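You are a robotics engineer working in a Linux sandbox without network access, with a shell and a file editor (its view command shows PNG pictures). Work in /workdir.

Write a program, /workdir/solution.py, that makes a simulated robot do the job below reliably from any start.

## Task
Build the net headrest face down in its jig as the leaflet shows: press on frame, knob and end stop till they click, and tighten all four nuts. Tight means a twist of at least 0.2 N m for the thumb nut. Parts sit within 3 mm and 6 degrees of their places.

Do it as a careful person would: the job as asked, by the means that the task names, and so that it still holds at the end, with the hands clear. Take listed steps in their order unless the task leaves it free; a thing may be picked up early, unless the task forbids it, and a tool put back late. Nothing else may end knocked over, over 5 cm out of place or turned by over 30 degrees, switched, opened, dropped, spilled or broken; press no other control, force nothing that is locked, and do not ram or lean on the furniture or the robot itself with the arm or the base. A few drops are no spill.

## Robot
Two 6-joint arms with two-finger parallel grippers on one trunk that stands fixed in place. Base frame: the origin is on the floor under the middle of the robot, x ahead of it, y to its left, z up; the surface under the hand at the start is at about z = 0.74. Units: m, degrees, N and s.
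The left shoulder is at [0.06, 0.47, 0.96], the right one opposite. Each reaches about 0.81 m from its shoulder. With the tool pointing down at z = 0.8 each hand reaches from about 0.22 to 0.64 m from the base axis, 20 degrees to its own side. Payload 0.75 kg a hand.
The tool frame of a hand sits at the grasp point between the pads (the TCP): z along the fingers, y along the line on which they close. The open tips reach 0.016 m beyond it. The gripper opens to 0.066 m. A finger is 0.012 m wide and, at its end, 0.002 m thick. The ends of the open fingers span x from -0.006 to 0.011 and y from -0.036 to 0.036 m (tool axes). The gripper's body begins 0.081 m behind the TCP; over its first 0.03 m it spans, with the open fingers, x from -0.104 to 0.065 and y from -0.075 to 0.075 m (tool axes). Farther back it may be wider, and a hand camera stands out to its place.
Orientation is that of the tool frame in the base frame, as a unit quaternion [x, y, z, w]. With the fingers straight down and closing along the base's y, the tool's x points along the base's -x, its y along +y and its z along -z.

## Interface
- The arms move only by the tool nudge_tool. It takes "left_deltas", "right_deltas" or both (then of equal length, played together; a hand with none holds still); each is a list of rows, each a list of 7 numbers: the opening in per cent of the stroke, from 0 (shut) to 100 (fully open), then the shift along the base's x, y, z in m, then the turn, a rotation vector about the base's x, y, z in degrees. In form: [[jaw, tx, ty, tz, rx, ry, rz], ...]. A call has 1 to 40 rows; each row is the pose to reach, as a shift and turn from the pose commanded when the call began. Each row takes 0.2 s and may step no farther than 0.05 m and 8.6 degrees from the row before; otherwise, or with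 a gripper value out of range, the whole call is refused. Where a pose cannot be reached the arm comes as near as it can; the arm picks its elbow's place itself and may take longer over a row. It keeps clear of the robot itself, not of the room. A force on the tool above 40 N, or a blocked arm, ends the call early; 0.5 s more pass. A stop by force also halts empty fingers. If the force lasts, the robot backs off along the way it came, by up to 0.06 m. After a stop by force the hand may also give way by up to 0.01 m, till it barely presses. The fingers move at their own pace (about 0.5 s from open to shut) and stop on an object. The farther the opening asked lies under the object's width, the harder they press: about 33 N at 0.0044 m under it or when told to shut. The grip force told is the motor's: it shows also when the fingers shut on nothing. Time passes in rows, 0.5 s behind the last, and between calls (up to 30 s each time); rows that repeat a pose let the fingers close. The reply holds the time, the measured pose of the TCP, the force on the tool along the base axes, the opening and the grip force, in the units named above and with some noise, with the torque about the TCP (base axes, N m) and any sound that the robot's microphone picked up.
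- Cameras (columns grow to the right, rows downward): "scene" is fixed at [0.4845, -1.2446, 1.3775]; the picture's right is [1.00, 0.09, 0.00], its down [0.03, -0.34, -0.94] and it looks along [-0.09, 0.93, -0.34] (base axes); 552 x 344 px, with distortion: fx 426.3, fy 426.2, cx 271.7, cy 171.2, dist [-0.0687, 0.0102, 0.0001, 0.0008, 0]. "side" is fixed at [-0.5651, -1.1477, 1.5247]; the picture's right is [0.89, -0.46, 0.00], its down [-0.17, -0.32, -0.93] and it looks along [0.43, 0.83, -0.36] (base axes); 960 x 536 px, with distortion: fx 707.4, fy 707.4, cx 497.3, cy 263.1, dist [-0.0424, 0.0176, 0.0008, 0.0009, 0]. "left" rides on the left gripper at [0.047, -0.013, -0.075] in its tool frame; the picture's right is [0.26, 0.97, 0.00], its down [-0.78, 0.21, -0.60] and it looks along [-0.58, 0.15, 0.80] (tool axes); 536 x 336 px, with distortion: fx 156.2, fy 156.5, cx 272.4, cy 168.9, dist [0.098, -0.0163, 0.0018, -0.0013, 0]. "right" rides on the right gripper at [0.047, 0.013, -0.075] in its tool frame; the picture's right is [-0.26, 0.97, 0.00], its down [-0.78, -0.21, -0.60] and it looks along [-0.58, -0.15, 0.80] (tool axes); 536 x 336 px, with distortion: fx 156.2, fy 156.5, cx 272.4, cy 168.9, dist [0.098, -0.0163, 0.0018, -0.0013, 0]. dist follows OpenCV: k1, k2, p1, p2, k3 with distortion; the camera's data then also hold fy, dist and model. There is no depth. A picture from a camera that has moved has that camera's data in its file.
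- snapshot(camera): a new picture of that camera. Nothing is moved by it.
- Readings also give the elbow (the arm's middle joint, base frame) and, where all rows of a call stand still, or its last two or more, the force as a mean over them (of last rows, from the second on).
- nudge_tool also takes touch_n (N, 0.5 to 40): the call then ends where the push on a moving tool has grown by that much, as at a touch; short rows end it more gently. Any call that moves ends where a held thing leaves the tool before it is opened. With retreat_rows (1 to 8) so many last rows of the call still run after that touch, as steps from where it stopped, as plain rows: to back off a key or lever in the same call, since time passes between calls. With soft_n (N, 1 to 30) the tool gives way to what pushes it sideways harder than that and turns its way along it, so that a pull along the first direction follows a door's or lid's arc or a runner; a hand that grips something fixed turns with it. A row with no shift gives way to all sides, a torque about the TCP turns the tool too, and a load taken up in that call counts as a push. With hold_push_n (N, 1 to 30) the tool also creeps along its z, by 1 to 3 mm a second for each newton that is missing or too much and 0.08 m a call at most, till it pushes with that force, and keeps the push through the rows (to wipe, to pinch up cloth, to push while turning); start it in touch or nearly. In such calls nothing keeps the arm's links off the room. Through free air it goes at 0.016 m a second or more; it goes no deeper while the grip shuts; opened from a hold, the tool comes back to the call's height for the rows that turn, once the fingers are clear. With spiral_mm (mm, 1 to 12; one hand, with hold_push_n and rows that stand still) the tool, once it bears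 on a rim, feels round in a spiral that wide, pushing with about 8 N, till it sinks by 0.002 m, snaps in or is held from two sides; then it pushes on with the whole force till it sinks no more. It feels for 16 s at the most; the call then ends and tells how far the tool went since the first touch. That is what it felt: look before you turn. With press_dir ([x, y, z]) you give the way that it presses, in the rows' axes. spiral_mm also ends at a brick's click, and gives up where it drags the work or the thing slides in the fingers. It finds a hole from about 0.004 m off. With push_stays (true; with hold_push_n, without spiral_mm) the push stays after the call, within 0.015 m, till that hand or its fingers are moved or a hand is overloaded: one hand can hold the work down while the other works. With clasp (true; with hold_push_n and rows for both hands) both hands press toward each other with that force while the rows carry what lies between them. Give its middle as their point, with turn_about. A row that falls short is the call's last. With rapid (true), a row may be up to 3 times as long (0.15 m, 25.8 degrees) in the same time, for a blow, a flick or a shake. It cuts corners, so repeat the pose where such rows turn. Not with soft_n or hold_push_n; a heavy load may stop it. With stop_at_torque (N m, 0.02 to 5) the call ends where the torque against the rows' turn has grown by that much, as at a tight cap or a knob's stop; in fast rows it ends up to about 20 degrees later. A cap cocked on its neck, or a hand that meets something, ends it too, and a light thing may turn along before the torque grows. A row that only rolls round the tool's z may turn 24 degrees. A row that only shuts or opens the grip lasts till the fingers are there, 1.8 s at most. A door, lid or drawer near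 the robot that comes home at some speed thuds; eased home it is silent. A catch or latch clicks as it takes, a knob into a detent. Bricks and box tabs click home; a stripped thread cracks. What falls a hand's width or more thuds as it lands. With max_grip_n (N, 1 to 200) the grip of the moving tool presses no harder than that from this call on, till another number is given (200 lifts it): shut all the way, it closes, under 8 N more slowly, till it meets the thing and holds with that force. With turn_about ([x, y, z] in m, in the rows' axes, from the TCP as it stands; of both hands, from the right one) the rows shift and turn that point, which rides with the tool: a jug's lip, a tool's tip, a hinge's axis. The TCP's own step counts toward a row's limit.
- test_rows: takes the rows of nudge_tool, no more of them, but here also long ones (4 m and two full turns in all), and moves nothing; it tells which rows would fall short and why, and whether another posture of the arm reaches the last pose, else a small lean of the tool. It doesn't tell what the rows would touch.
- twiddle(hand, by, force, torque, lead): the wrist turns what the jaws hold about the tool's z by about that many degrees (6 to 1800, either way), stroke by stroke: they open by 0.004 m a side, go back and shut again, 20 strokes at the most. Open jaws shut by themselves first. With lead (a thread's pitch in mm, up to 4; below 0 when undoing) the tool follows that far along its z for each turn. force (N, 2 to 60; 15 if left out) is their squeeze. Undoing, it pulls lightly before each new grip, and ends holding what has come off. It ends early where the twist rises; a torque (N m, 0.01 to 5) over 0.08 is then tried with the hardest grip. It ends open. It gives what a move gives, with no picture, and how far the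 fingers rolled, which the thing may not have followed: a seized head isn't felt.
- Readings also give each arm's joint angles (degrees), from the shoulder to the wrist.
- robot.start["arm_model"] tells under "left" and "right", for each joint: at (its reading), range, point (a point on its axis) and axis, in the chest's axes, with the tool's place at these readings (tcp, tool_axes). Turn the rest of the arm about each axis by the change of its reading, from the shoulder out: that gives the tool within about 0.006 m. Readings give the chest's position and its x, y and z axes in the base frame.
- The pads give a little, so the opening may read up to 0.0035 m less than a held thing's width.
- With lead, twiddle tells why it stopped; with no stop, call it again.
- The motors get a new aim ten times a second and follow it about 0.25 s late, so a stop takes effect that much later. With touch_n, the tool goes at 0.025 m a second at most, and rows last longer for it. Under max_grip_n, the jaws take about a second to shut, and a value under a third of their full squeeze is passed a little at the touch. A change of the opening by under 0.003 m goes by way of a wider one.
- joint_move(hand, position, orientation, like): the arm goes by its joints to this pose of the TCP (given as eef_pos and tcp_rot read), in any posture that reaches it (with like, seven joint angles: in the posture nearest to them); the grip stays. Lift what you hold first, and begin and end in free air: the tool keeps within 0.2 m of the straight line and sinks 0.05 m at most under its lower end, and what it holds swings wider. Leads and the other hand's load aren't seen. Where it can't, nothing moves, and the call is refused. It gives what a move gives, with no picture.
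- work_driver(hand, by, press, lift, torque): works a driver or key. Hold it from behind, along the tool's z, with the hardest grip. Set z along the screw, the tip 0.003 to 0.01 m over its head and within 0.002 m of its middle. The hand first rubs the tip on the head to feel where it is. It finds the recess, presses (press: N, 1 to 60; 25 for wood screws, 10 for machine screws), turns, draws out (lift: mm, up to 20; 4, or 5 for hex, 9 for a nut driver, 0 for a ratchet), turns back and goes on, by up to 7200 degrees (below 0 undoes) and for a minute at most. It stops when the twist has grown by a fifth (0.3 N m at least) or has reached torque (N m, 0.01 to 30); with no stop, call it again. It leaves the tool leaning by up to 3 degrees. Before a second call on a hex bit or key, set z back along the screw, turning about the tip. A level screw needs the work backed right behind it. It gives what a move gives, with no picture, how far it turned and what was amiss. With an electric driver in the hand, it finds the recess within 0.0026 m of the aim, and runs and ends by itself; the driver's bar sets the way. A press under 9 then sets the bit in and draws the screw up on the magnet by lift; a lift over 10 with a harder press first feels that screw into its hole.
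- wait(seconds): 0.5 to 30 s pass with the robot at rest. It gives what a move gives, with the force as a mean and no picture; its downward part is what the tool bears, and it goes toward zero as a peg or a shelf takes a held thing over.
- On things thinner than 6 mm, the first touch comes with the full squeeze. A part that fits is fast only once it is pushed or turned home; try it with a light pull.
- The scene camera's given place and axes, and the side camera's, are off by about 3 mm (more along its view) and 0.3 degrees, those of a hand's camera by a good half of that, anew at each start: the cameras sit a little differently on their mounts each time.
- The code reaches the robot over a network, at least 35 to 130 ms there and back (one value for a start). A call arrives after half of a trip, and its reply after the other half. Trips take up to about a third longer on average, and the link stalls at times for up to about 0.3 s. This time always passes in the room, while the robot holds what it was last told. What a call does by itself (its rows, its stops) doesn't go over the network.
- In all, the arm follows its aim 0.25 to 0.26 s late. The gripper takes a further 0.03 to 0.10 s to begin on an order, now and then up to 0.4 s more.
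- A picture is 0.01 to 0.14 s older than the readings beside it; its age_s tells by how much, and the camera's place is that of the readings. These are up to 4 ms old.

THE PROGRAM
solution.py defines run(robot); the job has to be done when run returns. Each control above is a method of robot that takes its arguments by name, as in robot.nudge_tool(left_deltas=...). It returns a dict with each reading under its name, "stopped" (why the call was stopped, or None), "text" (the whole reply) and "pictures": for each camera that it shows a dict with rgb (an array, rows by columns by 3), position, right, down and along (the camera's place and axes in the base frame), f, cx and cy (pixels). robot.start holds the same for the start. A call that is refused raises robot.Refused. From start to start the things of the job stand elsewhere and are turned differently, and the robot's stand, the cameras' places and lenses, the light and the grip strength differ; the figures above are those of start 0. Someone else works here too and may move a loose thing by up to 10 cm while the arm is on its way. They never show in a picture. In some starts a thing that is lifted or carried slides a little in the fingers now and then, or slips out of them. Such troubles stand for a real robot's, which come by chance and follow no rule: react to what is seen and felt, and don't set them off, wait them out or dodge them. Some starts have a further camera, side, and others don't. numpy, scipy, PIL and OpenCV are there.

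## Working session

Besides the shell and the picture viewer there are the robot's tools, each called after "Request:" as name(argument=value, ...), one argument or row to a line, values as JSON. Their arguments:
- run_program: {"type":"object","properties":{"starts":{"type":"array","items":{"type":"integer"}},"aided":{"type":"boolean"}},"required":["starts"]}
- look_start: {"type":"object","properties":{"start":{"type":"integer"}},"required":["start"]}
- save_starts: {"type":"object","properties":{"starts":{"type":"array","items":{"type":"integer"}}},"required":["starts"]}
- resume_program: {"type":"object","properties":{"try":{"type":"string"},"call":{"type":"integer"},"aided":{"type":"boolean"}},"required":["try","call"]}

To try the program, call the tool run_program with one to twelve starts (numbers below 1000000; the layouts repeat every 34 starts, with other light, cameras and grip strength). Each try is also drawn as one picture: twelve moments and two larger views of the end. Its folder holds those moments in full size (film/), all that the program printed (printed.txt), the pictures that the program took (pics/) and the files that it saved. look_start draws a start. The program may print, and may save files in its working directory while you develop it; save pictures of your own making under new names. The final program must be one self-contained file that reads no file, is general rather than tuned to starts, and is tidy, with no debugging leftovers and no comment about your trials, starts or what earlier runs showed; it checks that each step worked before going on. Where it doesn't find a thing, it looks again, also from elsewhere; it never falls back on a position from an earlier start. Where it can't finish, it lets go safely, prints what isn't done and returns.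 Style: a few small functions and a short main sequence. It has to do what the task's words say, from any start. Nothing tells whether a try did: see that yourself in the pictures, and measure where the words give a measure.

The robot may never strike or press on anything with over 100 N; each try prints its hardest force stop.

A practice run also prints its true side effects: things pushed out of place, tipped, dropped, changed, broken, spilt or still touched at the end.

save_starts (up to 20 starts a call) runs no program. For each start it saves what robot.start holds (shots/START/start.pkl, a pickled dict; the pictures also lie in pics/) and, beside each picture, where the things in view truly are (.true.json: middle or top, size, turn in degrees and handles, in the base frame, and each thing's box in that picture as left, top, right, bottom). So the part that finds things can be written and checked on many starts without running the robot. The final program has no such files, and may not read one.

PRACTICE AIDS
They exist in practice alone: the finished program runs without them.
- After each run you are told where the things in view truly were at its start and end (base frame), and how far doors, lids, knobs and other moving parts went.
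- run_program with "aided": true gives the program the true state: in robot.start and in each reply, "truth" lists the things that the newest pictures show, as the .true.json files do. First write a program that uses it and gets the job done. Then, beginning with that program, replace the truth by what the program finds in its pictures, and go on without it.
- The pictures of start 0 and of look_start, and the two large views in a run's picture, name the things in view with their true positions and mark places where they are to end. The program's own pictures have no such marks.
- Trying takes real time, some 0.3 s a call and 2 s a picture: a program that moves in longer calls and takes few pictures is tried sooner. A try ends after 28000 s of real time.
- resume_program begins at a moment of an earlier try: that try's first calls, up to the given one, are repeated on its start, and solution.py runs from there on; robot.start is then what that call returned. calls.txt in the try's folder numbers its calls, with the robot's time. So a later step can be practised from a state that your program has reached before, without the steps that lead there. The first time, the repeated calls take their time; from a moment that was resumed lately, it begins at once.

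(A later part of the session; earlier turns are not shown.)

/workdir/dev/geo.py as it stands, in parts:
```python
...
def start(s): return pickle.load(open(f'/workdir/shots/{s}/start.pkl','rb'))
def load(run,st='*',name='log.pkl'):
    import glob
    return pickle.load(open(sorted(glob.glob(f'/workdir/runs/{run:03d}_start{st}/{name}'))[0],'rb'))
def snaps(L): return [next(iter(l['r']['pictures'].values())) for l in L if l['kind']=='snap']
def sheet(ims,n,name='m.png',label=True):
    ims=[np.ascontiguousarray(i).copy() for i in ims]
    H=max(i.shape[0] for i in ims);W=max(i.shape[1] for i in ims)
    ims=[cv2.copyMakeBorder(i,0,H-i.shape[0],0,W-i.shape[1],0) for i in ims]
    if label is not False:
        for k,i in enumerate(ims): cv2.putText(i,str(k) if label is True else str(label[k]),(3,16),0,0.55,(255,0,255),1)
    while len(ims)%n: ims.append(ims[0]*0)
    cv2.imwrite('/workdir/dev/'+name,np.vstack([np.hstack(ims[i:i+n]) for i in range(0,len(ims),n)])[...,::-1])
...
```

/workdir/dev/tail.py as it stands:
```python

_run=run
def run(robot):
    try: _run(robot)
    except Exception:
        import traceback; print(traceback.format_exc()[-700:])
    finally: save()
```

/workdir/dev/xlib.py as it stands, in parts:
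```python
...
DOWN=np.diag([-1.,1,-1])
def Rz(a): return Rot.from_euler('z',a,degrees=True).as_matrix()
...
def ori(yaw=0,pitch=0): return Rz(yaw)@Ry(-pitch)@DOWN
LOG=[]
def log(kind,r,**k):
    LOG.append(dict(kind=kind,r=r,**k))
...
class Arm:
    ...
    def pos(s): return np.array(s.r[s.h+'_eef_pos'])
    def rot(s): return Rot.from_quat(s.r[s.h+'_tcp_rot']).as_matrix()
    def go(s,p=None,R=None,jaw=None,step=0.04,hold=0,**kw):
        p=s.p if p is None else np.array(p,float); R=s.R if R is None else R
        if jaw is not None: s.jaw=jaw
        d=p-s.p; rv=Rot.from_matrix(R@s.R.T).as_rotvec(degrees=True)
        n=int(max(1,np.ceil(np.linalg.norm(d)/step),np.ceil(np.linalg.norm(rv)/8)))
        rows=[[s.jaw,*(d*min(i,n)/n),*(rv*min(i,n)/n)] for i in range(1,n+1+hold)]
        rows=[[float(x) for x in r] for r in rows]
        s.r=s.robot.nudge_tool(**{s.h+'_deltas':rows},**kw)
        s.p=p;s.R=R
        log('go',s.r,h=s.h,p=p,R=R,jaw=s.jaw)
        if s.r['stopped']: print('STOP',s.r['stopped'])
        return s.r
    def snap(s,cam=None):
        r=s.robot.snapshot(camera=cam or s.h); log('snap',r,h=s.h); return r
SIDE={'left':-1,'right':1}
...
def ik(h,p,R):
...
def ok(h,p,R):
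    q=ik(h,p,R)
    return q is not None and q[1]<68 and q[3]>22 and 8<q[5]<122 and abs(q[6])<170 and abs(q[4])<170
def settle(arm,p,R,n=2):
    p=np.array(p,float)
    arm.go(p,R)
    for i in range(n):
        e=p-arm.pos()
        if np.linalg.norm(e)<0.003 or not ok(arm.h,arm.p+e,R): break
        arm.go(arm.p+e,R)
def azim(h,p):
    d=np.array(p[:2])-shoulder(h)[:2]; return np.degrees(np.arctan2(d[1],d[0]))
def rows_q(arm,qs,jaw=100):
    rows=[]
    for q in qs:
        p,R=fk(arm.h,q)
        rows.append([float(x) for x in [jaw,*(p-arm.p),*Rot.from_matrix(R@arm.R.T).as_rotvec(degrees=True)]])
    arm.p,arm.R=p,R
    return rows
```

```bash
cd /workdir/dev; python3 - <<'E'
from geo import *
from xlib import fk,ik,Rz,azim,DOWN
np.set_printoptions(precision=1,suppress=True,linewidth=220,formatter={'float':lambda x:f'{x:.1f}'})
A=load(9,0)
J=[0,1,3,4,5,6]
for tag in ('z1','z1h','z4','zt','x','y','tiny'):
    for h in ('left',):
        ls=[l for l in A if l.get('tag')==tag]
        e=np.array([Rz(-azim(h,l['p'][h]))@(l['r'][h+'_eef_pos']-l['p'][h])*1e3 for l in ls])
        q=np.array([(l['r'][h+'_joint angles']-ik(h,l['p'][h],DOWN))[J] for l in ls])
        print(tag,h);print(e.T); print('  q',q.mean(0),'sd x10',q.std(0)*10)
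        if tag in('tiny','z1'): print(q.T[:5])
E
```

```text
z1 left
[[-0.5 -1.4 -0.9 -1.3 -1.2 -0.4 -1.1 -1.1 -1.5 -1.1 -1.3 -1.6 -1.7]
 [0.1 0.1 -0.2 0.1 0.1 -0.1 -0.1 -0.1 -0.1 -0.0 -0.1 0.0 -0.3]
 [-3.6 -4.9 -4.1 -4.5 -4.1 -3.9 -4.4 -3.6 -4.6 -3.4 -3.5 -3.2 -3.1]]
  q [0.0 0.4 -0.0 0.0 0.2 -0.3] sd x10 [0.0 1.2 1.7 0.3 1.0 0.0]
[[0.0 0.0 0.0 0.0 0.0 0.0 0.0 0.0 0.0 0.0 0.0 0.0 0.0]
 [0.5 0.5 0.4 0.3 0.5 0.6 0.5 0.4 0.4 0.4 0.3 0.2 0.2]
 [-0.3 0.1 0.1 0.1 -0.1 -0.3 -0.1 -0.2 0.1 -0.0 0.1 0.2 0.2]
 [0.1 0.0 0.0 0.0 0.0 0.0 0.0 0.0 0.0 0.0 -0.0 0.0 0.0]
 [0.3 0.1 0.1 0.1 0.3 0.3 0.3 0.3 0.2 0.2 0.1 0.1 0.1]]
z1h left
[[-2.1 -2.0 -1.6 -1.8 -2.1 -2.3 -2.1 -2.1 -2.0 -2.0 -1.8 -1.3 -0.9]
 [-0.0 -0.0 -0.3 -0.1 -0.2 -0.1 -0.2 -0.4 -0.4 -0.1 -0.1 -0.4 -0.2]
 [-10.8 -9.3 -8.6 -9.0 -9.2 -9.2 -7.8 -7.5 -5.9 -6.5 -4.8 -4.3 -4.0]]
  q [0.0 0.7 0.1 0.0 0.1 -0.3] sd x10 [0.0 2.2 1.7 0.0 1.3 0.0]
z4 left
[[-2.3 -3.2 -2.9 -2.5 -2.6 -2.4 -1.8 -1.5 -2.1 -2.0 -1.9 -2.4 -1.8]
 [-0.1 -0.1 -0.1 -0.1 -0.1 -0.1 -0.1 -0.1 -0.4 -0.3 -0.2 -0.3 -0.2]
 [-12.7 -14.0 -12.0 -10.8 -10.6 -10.1 -8.5 -6.9 -8.2 -7.6 -6.0 -6.6 -5.9]]
  q [0.0 0.9 0.2 0.0 0.1 -0.3] sd x10 [0.0 2.8 1.8 0.0 1.3 0.0]
zt left
[[-2.3 -2.8 -3.1 -2.8 -1.9 -2.1 -1.8 -1.3 -1.4 -2.3 -1.7 -2.4 -1.3]
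 [-0.1 -0.4 -0.3 -0.3 -0.2 -0.4 -0.2 -0.2 -0.1 -0.4 -0.4 -0.3 -0.4]
 [-12.7 -14.5 -14.0 -12.1 -10.3 -9.6 -9.1 -7.3 -6.2 -7.5 -5.7 -5.9 -3.9]]
  q [0.1 0.9 0.2 0.0 0.1 -0.2] sd x10 [0.5 2.9 2.0 0.0 1.4 0.0]
x left
[[-3.5 -4.2 -4.7 -3.9 -4.3 -3.4 -3.7 -2.4 -2.4 -2.7 -3.1 -3.0 -2.4]
 [-0.1 -0.1 -0.1 -0.1 -0.1 -0.2 -0.1 -0.4 -0.4 -0.4 -0.2 -0.1 -0.2]
 [-14.2 -14.7 -14.6 -12.9 -12.8 -9.7 -9.4 -7.9 -8.3 -8.4 -9.1 -8.7 -9.2]]
  q [0.0 0.6 0.9 -0.0 -0.3 -0.2] sd x10 [0.0 2.8 2.1 0.4 1.3 0.0]
y left
[[-1.7 -1.8 -1.8 -1.9 -2.0 -2.0 -2.0 -2.0 -2.2 -1.8 -1.7 -1.8 -2.1]
 [-0.4 -0.9 -1.4 -1.6 -1.6 -2.1 -1.7 -1.5 -1.9 -0.5 -0.3 -0.7 -0.3]
 [-14.9 -15.3 -15.2 -15.2 -15.1 -15.1 -15.2 -15.2 -15.1 -14.9 -14.9 -14.9 -14.8]]
  q [0.1 1.7 -0.2 -0.1 0.2 -0.0] sd x10 [0.8 0.4 0.7 0.0 0.3 0.7]
tiny left
[[-0.8 -1.7 -1.8 -1.8 -1.8 -2.0 -2.0 -2.1 -2.1 -2.1 -2.2 -2.2 -2.2]
 [1.1 1.1 1.2 1.1 1.1 1.1 1.1 1.1 1.1 1.1 1.1 1.1 1.1]
 [-12.5 -14.0 -14.1 -14.0 -14.0 -14.1 -14.1 -14.1 -14.1 -14.1 -14.1 -14.1 -14.1]]
  q [-0.1 1.5 -0.1 -0.1 0.2 -0.3] sd x10 [0.0 0.5 1.3 0.0 0.7 0.0]
[[-0.1 -0.1 -0.1 -0.1 -0.1 -0.1 -0.1 -0.1 -0.1 -0.1 -0.1 -0.1 -0.1]
 [1.5 1.5 1.5 1.5 1.5 1.5 1.5 1.5 1.4 1.4 1.4 1.4 1.4]
 [-0.5 -0.2 -0.1 -0.1 -0.1 -0.1 -0.1 -0.0 -0.0 -0.0 -0.0 -0.0 -0.0]
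 [-0.1 -0.1 -0.1 -0.1 -0.1 -0.1 -0.1 -0.1 -0.1 -0.1 -0.1 -0.1 -0.1]
 [0.4 0.2 0.2 0.2 0.2 0.2 0.2 0.1 0.1 0.1 0.1 0.1 0.1]]
```

```bash
cd /workdir/dev
python3 - <<'E'
import cv2,numpy as np
i=cv2.imread('leaflet.png')
src=np.float32([(247,183),(1732,68),(1827,1225),(158,1114)])/0.85+[200,150]
H=cv2.getPerspectiveTransform(np.float32(src),np.float32([(0,0),(5000,0),(5000,3150),(0,3150)]))
w=cv2.warpPerspective(i,H,(5000,3150),flags=cv2.INTER_CUBIC);cv2.imwrite('leaflet_flat.png',w)
cv2.imwrite('m.png',cv2.resize(np.vstack([w[2100:,2000:],np.hstack([w[1050:2100,:2000],w[1050:2100,4000:]])]),None,fx=0.62,fy=0.62,interpolation=cv2.INTER_AREA))
E
```

```text
(no output)
```

View /workdir/dev/m.png

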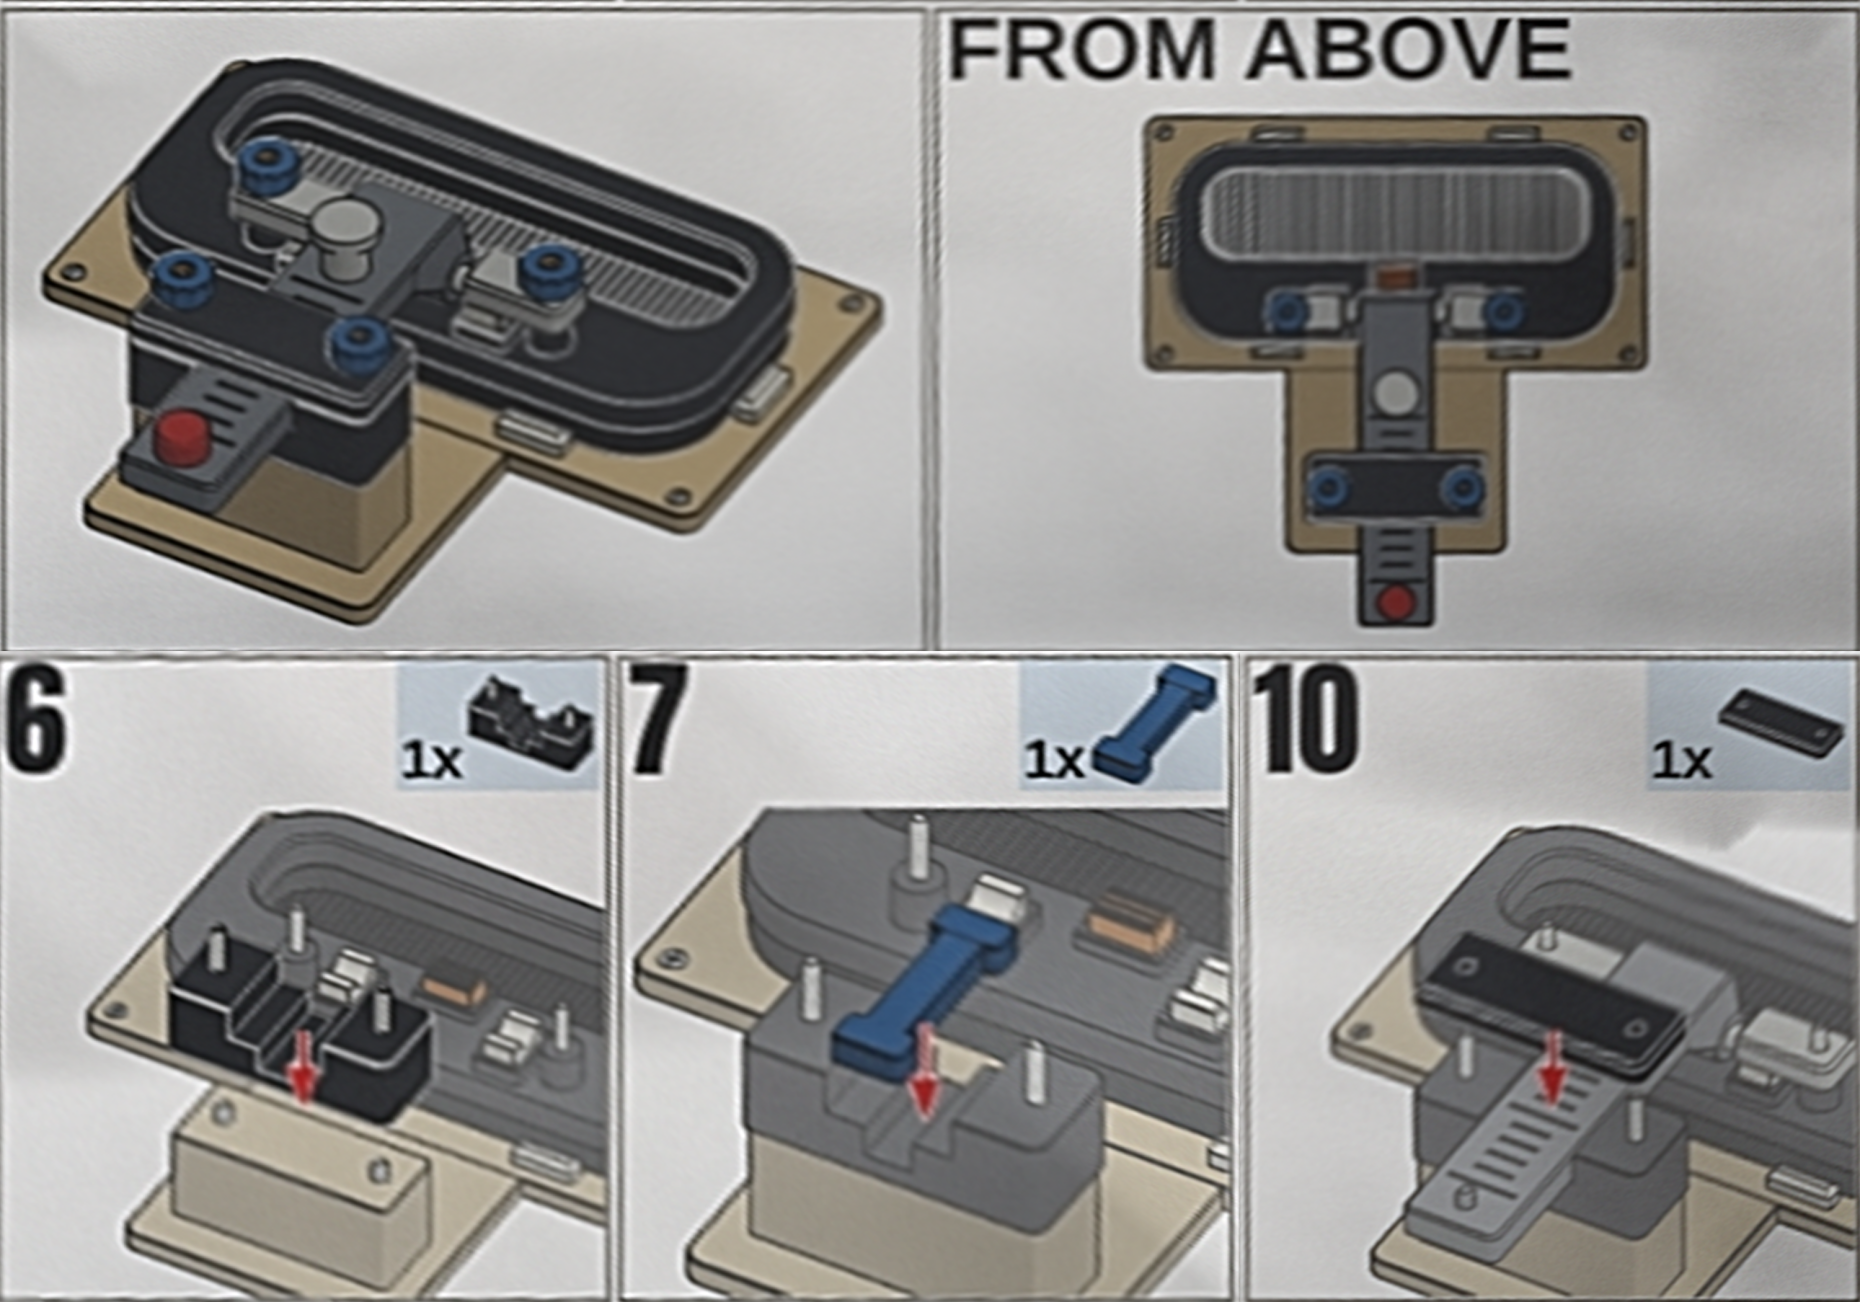

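```bash
cd /workdir/dev; sed -i "s|if s.r\['stopped'\]: print('STOP',s.r\['stopped'\])|if s.r['stopped'] or 'out of reach' in s.r['text']: print('STOP',s.r['stopped']); s.p=s.pos(); s.R=s.rot()|" xlib.py; cat > x6.py <<'E'
def glide(a,p,R,jaw=None):
    q0=ik(a.h,a.p,a.R); q1=ik(a.h,p,R)
    n=int(np.ceil(max(np.abs(q1-q0).sum()/7.5,np.abs(q1-q0)[:4].sum()/3.5)))
    qs=[q0+(q1-q0)*i/n for i in range(1,n+1)]+[q1]*2
    if jaw is not None: a.jaw=jaw
    for i in range(0,len(qs),40):
        a.r=a.robot.nudge_tool(**{a.h+'_deltas':rows_q(a,qs[i:i+40],a.jaw)})
    log('go',a.r,h=a.h,p=a.p,R=a.R,jaw=a.jaw)
    if a.r['stopped'] or 'out of reach' in a.r['text']: print('STOP',a.r['stopped']); a.p=a.pos(); a.R=a.rot()
def run(robot):
    log('start',robot.start)
    arms={h:Arm(robot,h) for h in SIDE}
    for h,a in arms.items(): a.R=DOWN; a.go([0.35,-0.45*SIDE[h],1.0],ori(0,0))
    T=robot.start['truth']
    J=np.array([t['centre'] for t in T if t['name']=='headrest post'][0])+[0.045,0.405,0]
    rng=np.random.default_rng(1)
    for h,a in arms.items():
        k=0
        while k<22:
            p=J+[rng.uniform(-0.2,0.02),rng.uniform(-0.2,0.2),0]; p[2]=rng.uniform(0.855,0.97)
            R=ori(azim(h,p)+rng.uniform(-70,70),rng.choice([0,0,15,30,45]))
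            cam=p+R@[0.047,0,-0.075]; v=R.T@(J-[0.06,0,0]-cam)
            if p[0]<0.36 or not ok(h,p,R) or ik(h,p,R)[5]<25 or abs(v[1])>0.6*v[2] or not -0.7<v[0]/v[2]<0.1: continue
            glide(a,p,R,[100,60,30,10][k%4]); a.snap(); k+=1
        if J[0]<0.5:
          for t in T:
            c=np.array(t['centre'])
            if (c[1]>0)!=(h=='left') or c[0]<0.27: continue
            print(t['name'],len([l for l in LOG if l['kind']=='snap']))
            for dy in (-70,70):
                R=ori(azim(h,c)+dy,25)
                p=np.r_[c[:2],max(t['foot_top_z'][1]+0.025,0.79)]-Rz(azim(h,c)+dy)[:,0]*0.02
                if np.hypot(p[0]-J[0]+0.15,p[1]-J[1])<0.12: p[2]=0.83
                if not ok(h,p,R) or (p-R[:,2]*0.12)[0]<0.27: continue
                glide(a,np.r_[p[:2],0.88],R,100); settle(a,p,R,1); a.snap(); a.go(a.p+[0,0,0.08])
        glide(a,[0.35,-0.45*SIDE[h],1.0],ori(0,0))
E
cat xlib.py x6.py tail.py > ../solution.py
```

```text
(no output)
```

Request:
run_program(
  starts=[16,0,3],
  aided=true,
)

```text
start 16: the program ran to its end; ended at 496 s after 202 calls; force stops 0; side effects: none; picture: runs/010_start16/film.png
truly, at the start (base frame, m): net panel middle [0.43, 0.328, 0.751], turned 1.0 degrees; neck cushion middle [0.402, -0.224, 0.751], turned 174.0 degrees; tilt pawl middle [0.623, -0.411, 0.747], turned -80.0 degrees; collar saddle middle [0.56, -0.154, 0.77], turned -47.0 degrees; lift pawl middle [0.275, -0.4, 0.746], turned -56.0 degrees; headrest post middle [0.433, -0.325, 0.752], turned -90.0 degrees; collar cover middle [0.348, -0.117, 0.746], turned -60.0 degrees; pivot liner middle [0.214, -0.174, 0.748], turned -168.0 degrees; pivot clamp middle [0.365, 0.167, 0.746], turned 160.0 degrees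; pivot liner middle [0.273, 0.082, 0.748], turned 165.0 degrees; pivot clamp middle [0.244, 0.181, 0.746], turned 43.0 degrees; headrest frame middle [0.404, 0.533, 0.769], turned 162.0 degrees; coat knob middle [0.303, -0.023, 0.754], turned -7.0 degrees; end stop middle [0.251, -0.114, 0.747], turned 75.0 degrees; thumb nut middle [0.262, -0.162, 0.747], turned -111.0 degrees; thumb nut middle [0.243, 0.341, 0.747], turned -6.0 degrees
truly, at the end (base frame, m): net panel middle [0.43, 0.328, 0.751], turned 1.0 degrees; neck cushion middle [0.402, -0.224, 0.751], turned 174.0 degrees; tilt pawl middle [0.623, -0.411, 0.747], turned -80.0 degrees; collar saddle middle [0.56, -0.154, 0.77], turned -47.0 degrees; lift pawl middle [0.275, -0.4, 0.746], turned -56.0 degrees; headrest post middle [0.433, -0.325, 0.752], turned -90.0 degrees; collar cover middle [0.348, -0.117, 0.746], turned -60.0 degrees; pivot clamp middle [0.365, 0.167, 0.746], turned 160.0 degrees; pivot liner middle [0.273, 0.082, 0.748], turned 165.0 degrees; headrest frame middle [0.404, 0.533, 0.769], turned 162.0 degrees; coat knob middle [0.254, 0.0, 0.754], turned -13.0 degrees; chair leg middle [0.324, -0.753, 0.759], turned 91.0 degrees; chair leg middle [0.406, -0.75, 0.759], turned 89.0 degrees; chair leg middle [0.251, -0.75, 0.759], turned 90.0 degrees; chair leg middle [0.479, -0.753, 0.759], turned 90.0 degrees; chair leg middle [0.178, -0.753, 0.759], turned 89.0 degrees
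net panel 22
pivot clamp 24
pivot liner 26
headrest frame 27
neck cushion 51
tilt pawl 53
collar saddle 55
lift pawl 57
headrest post 58
collar cover 60
coat knob 62

start 0: the program ran to its end; ended at 298 s after 100 calls; force stops 0; side effects: none; picture: runs/010_start0/film.png
truly, at the start (base frame, m): net panel middle [0.517, 0.246, 0.751], turned 175.0 degrees; neck cushion middle [0.587, -0.334, 0.751], turned 6.0 degrees; tilt pawl middle [0.453, -0.32, 0.747], turned -170.0 degrees; collar saddle middle [0.567, -0.22, 0.77], turned -177.0 degrees; lift pawl middle [0.375, -0.315, 0.746], turned -100.0 degrees; headrest post middle [0.483, -0.425, 0.752], turned -90.0 degrees; collar cover middle [0.34, -0.241, 0.746], turned 6.0 degrees; pivot liner middle [0.299, -0.144, 0.748], turned 83.0 degrees; pivot clamp middle [0.401, 0.102, 0.747], turned -97.0 degrees; pivot liner middle [0.28, -0.098, 0.748], turned -54.0 degrees; pivot clamp middle [0.349, 0.095, 0.746], turned -94.0 degrees; headrest frame middle [0.55, 0.426, 0.769], turned 170.0 degrees; coat knob middle [0.309, 0.165, 0.754], turned 44.0 degrees; end stop middle [0.325, -0.395, 0.747], turned 102.0 degrees; thumb nut middle [0.272, 0.11, 0.747], turned 143.0 degrees; thumb nut middle [0.404, -0.111, 0.747], turned 82.0 degrees
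truly, at the end (base frame, m): net panel middle [0.517, 0.246, 0.751], turned 175.0 degrees; neck cushion middle [0.587, -0.334, 0.751], turned 6.0 degrees; tilt pawl middle [0.453, -0.32, 0.747], turned -170.0 degrees; collar saddle middle [0.567, -0.22, 0.77], turned -177.0 degrees; lift pawl middle [0.375, -0.315, 0.746], turned -100.0 degrees; headrest post middle [0.483, -0.425, 0.752], turned -90.0 degrees; collar cover middle [0.34, -0.241, 0.746], turned 6.0 degrees; pivot liner middle [0.299, -0.144, 0.748], turned 83.0 degrees; pivot clamp middle [0.401, 0.102, 0.747], turned -97.0 degrees; pivot liner middle [0.28, -0.098, 0.748], turned -54.0 degrees; pivot clamp middle [0.349, 0.095, 0.746], turned -94.0 degrees; headrest frame middle [0.55, 0.426, 0.769], turned 170.0 degrees; coat knob middle [0.309, 0.165, 0.754], turned 44.0 degrees; end stop middle [0.325, -0.395, 0.747], turned 102.0 degrees; thumb nut middle [0.272, 0.11, 0.747], turned 143.0 degrees; thumb nut middle [0.404, -0.111, 0.747], turned 82.0 degrees

start 3: the program ran to its end; ended at 272 s after 97 calls; force stops 0; side effects: none; picture: runs/010_start3/film.png
truly, at the start (base frame, m): net panel middle [0.537, 0.209, 0.751], turned 2.0 degrees; neck cushion middle [0.62, -0.333, 0.751], turned -3.0 degrees; tilt pawl middle [0.443, -0.408, 0.747], turned -23.0 degrees; collar saddle middle [0.654, -0.246, 0.771], turned 11.0 degrees; lift pawl middle [0.472, -0.333, 0.746], turned -80.0 degrees; headrest post middle [0.583, -0.425, 0.752], turned -90.0 degrees; collar cover middle [0.518, -0.233, 0.746], turned -23.0 degrees; pivot liner middle [0.424, -0.244, 0.748], turned 95.0 degrees; pivot clamp middle [0.511, 0.064, 0.746], turned -24.0 degrees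; pivot liner middle [0.371, -0.139, 0.748], turned -58.0 degrees; pivot clamp middle [0.397, 0.101, 0.747], turned -69.0 degrees; headrest frame middle [0.553, 0.414, 0.769], turned 32.0 degrees; coat knob middle [0.362, 0.304, 0.754], turned -57.0 degrees; end stop middle [0.387, -0.429, 0.747], turned 34.0 degrees; thumb nut middle [0.401, -0.023, 0.747], turned -171.0 degrees; thumb nut middle [0.376, 0.034, 0.747], turned -139.0 degrees
truly, at the end (base frame, m): net panel middle [0.537, 0.209, 0.751], turned 2.0 degrees; neck cushion middle [0.62, -0.333, 0.751], turned -3.0 degrees; tilt pawl middle [0.443, -0.408, 0.747], turned -23.0 degrees; collar saddle middle [0.654, -0.246, 0.771], turned 11.0 degrees; lift pawl middle [0.472, -0.333, 0.746], turned -80.0 degrees; headrest post middle [0.583, -0.425, 0.752], turned -90.0 degrees; collar cover middle [0.518, -0.233, 0.746], turned -23.0 degrees; pivot liner middle [0.424, -0.244, 0.748], turned 95.0 degrees; pivot clamp middle [0.511, 0.064, 0.746], turned -24.0 degrees; pivot liner middle [0.371, -0.139, 0.748], turned -58.0 degrees; pivot clamp middle [0.397, 0.101, 0.747], turned -69.0 degrees; headrest frame middle [0.553, 0.414, 0.769], turned 32.0 degrees; coat knob middle [0.362, 0.304, 0.754], turned -57.0 degrees; end stop middle [0.387, -0.429, 0.747], turned 34.0 degrees; thumb nut middle [0.401, -0.023, 0.747], turned -171.0 degrees; thumb nut middle [0.376, 0.034, 0.747], turned -139.0 degrees
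```

```bash
cd /workdir/dev; python3 - <<'E'
from geo import *
L=load(10,16);S=snaps(L)
ks=(27,28,55,56,57,58,59,62,63,26,24,51)
sheet([cv2.resize((255*(S[k]['rgb'][:150,140:400]/255)**0.75).astype('u1'),None,fx=2.3,fy=2.3,interpolation=cv2.INTER_CUBIC) for k in ks],3,label=ks)
E
```

```text
Traceback (most recent call last):
  File "<stdin>", line 4, in <module>
IndexError: list index out of range
```

View /workdir/dev/m.png

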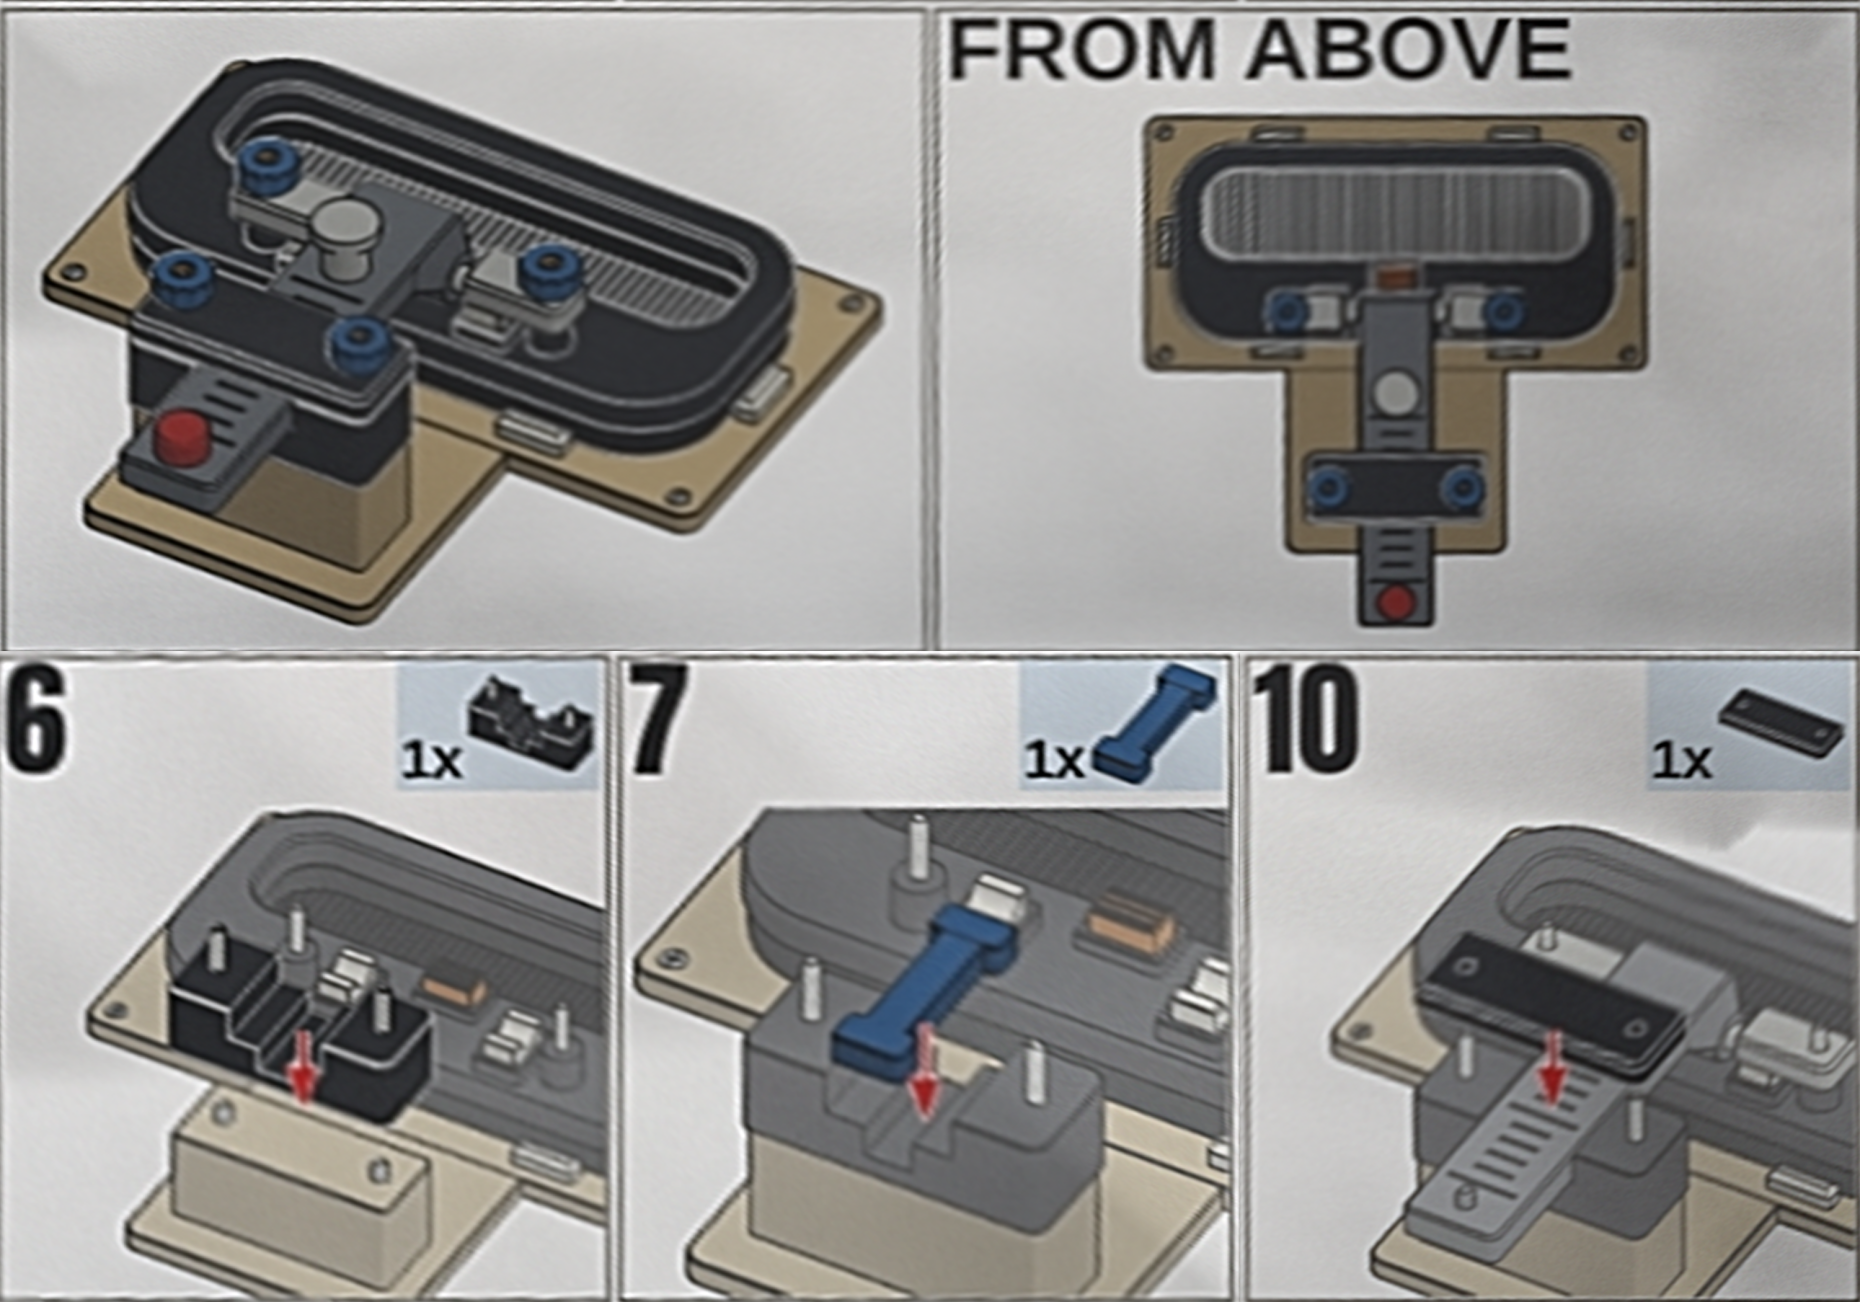

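```bash
cd /workdir/dev; rm m.png; python3 - <<'E'
from geo import *
L=load(10,16);S=snaps(L)
ks=(27,28,55,56,57,58,59,62,61,26,24,51)
sheet([cv2.resize((255*(S[k]['rgb'][:150,140:400]/255)**0.75).astype('u1'),None,fx=2.3,fy=2.3,interpolation=cv2.INTER_CUBIC) for k in ks],3,label=ks)
E
```

```text
(no output)
```

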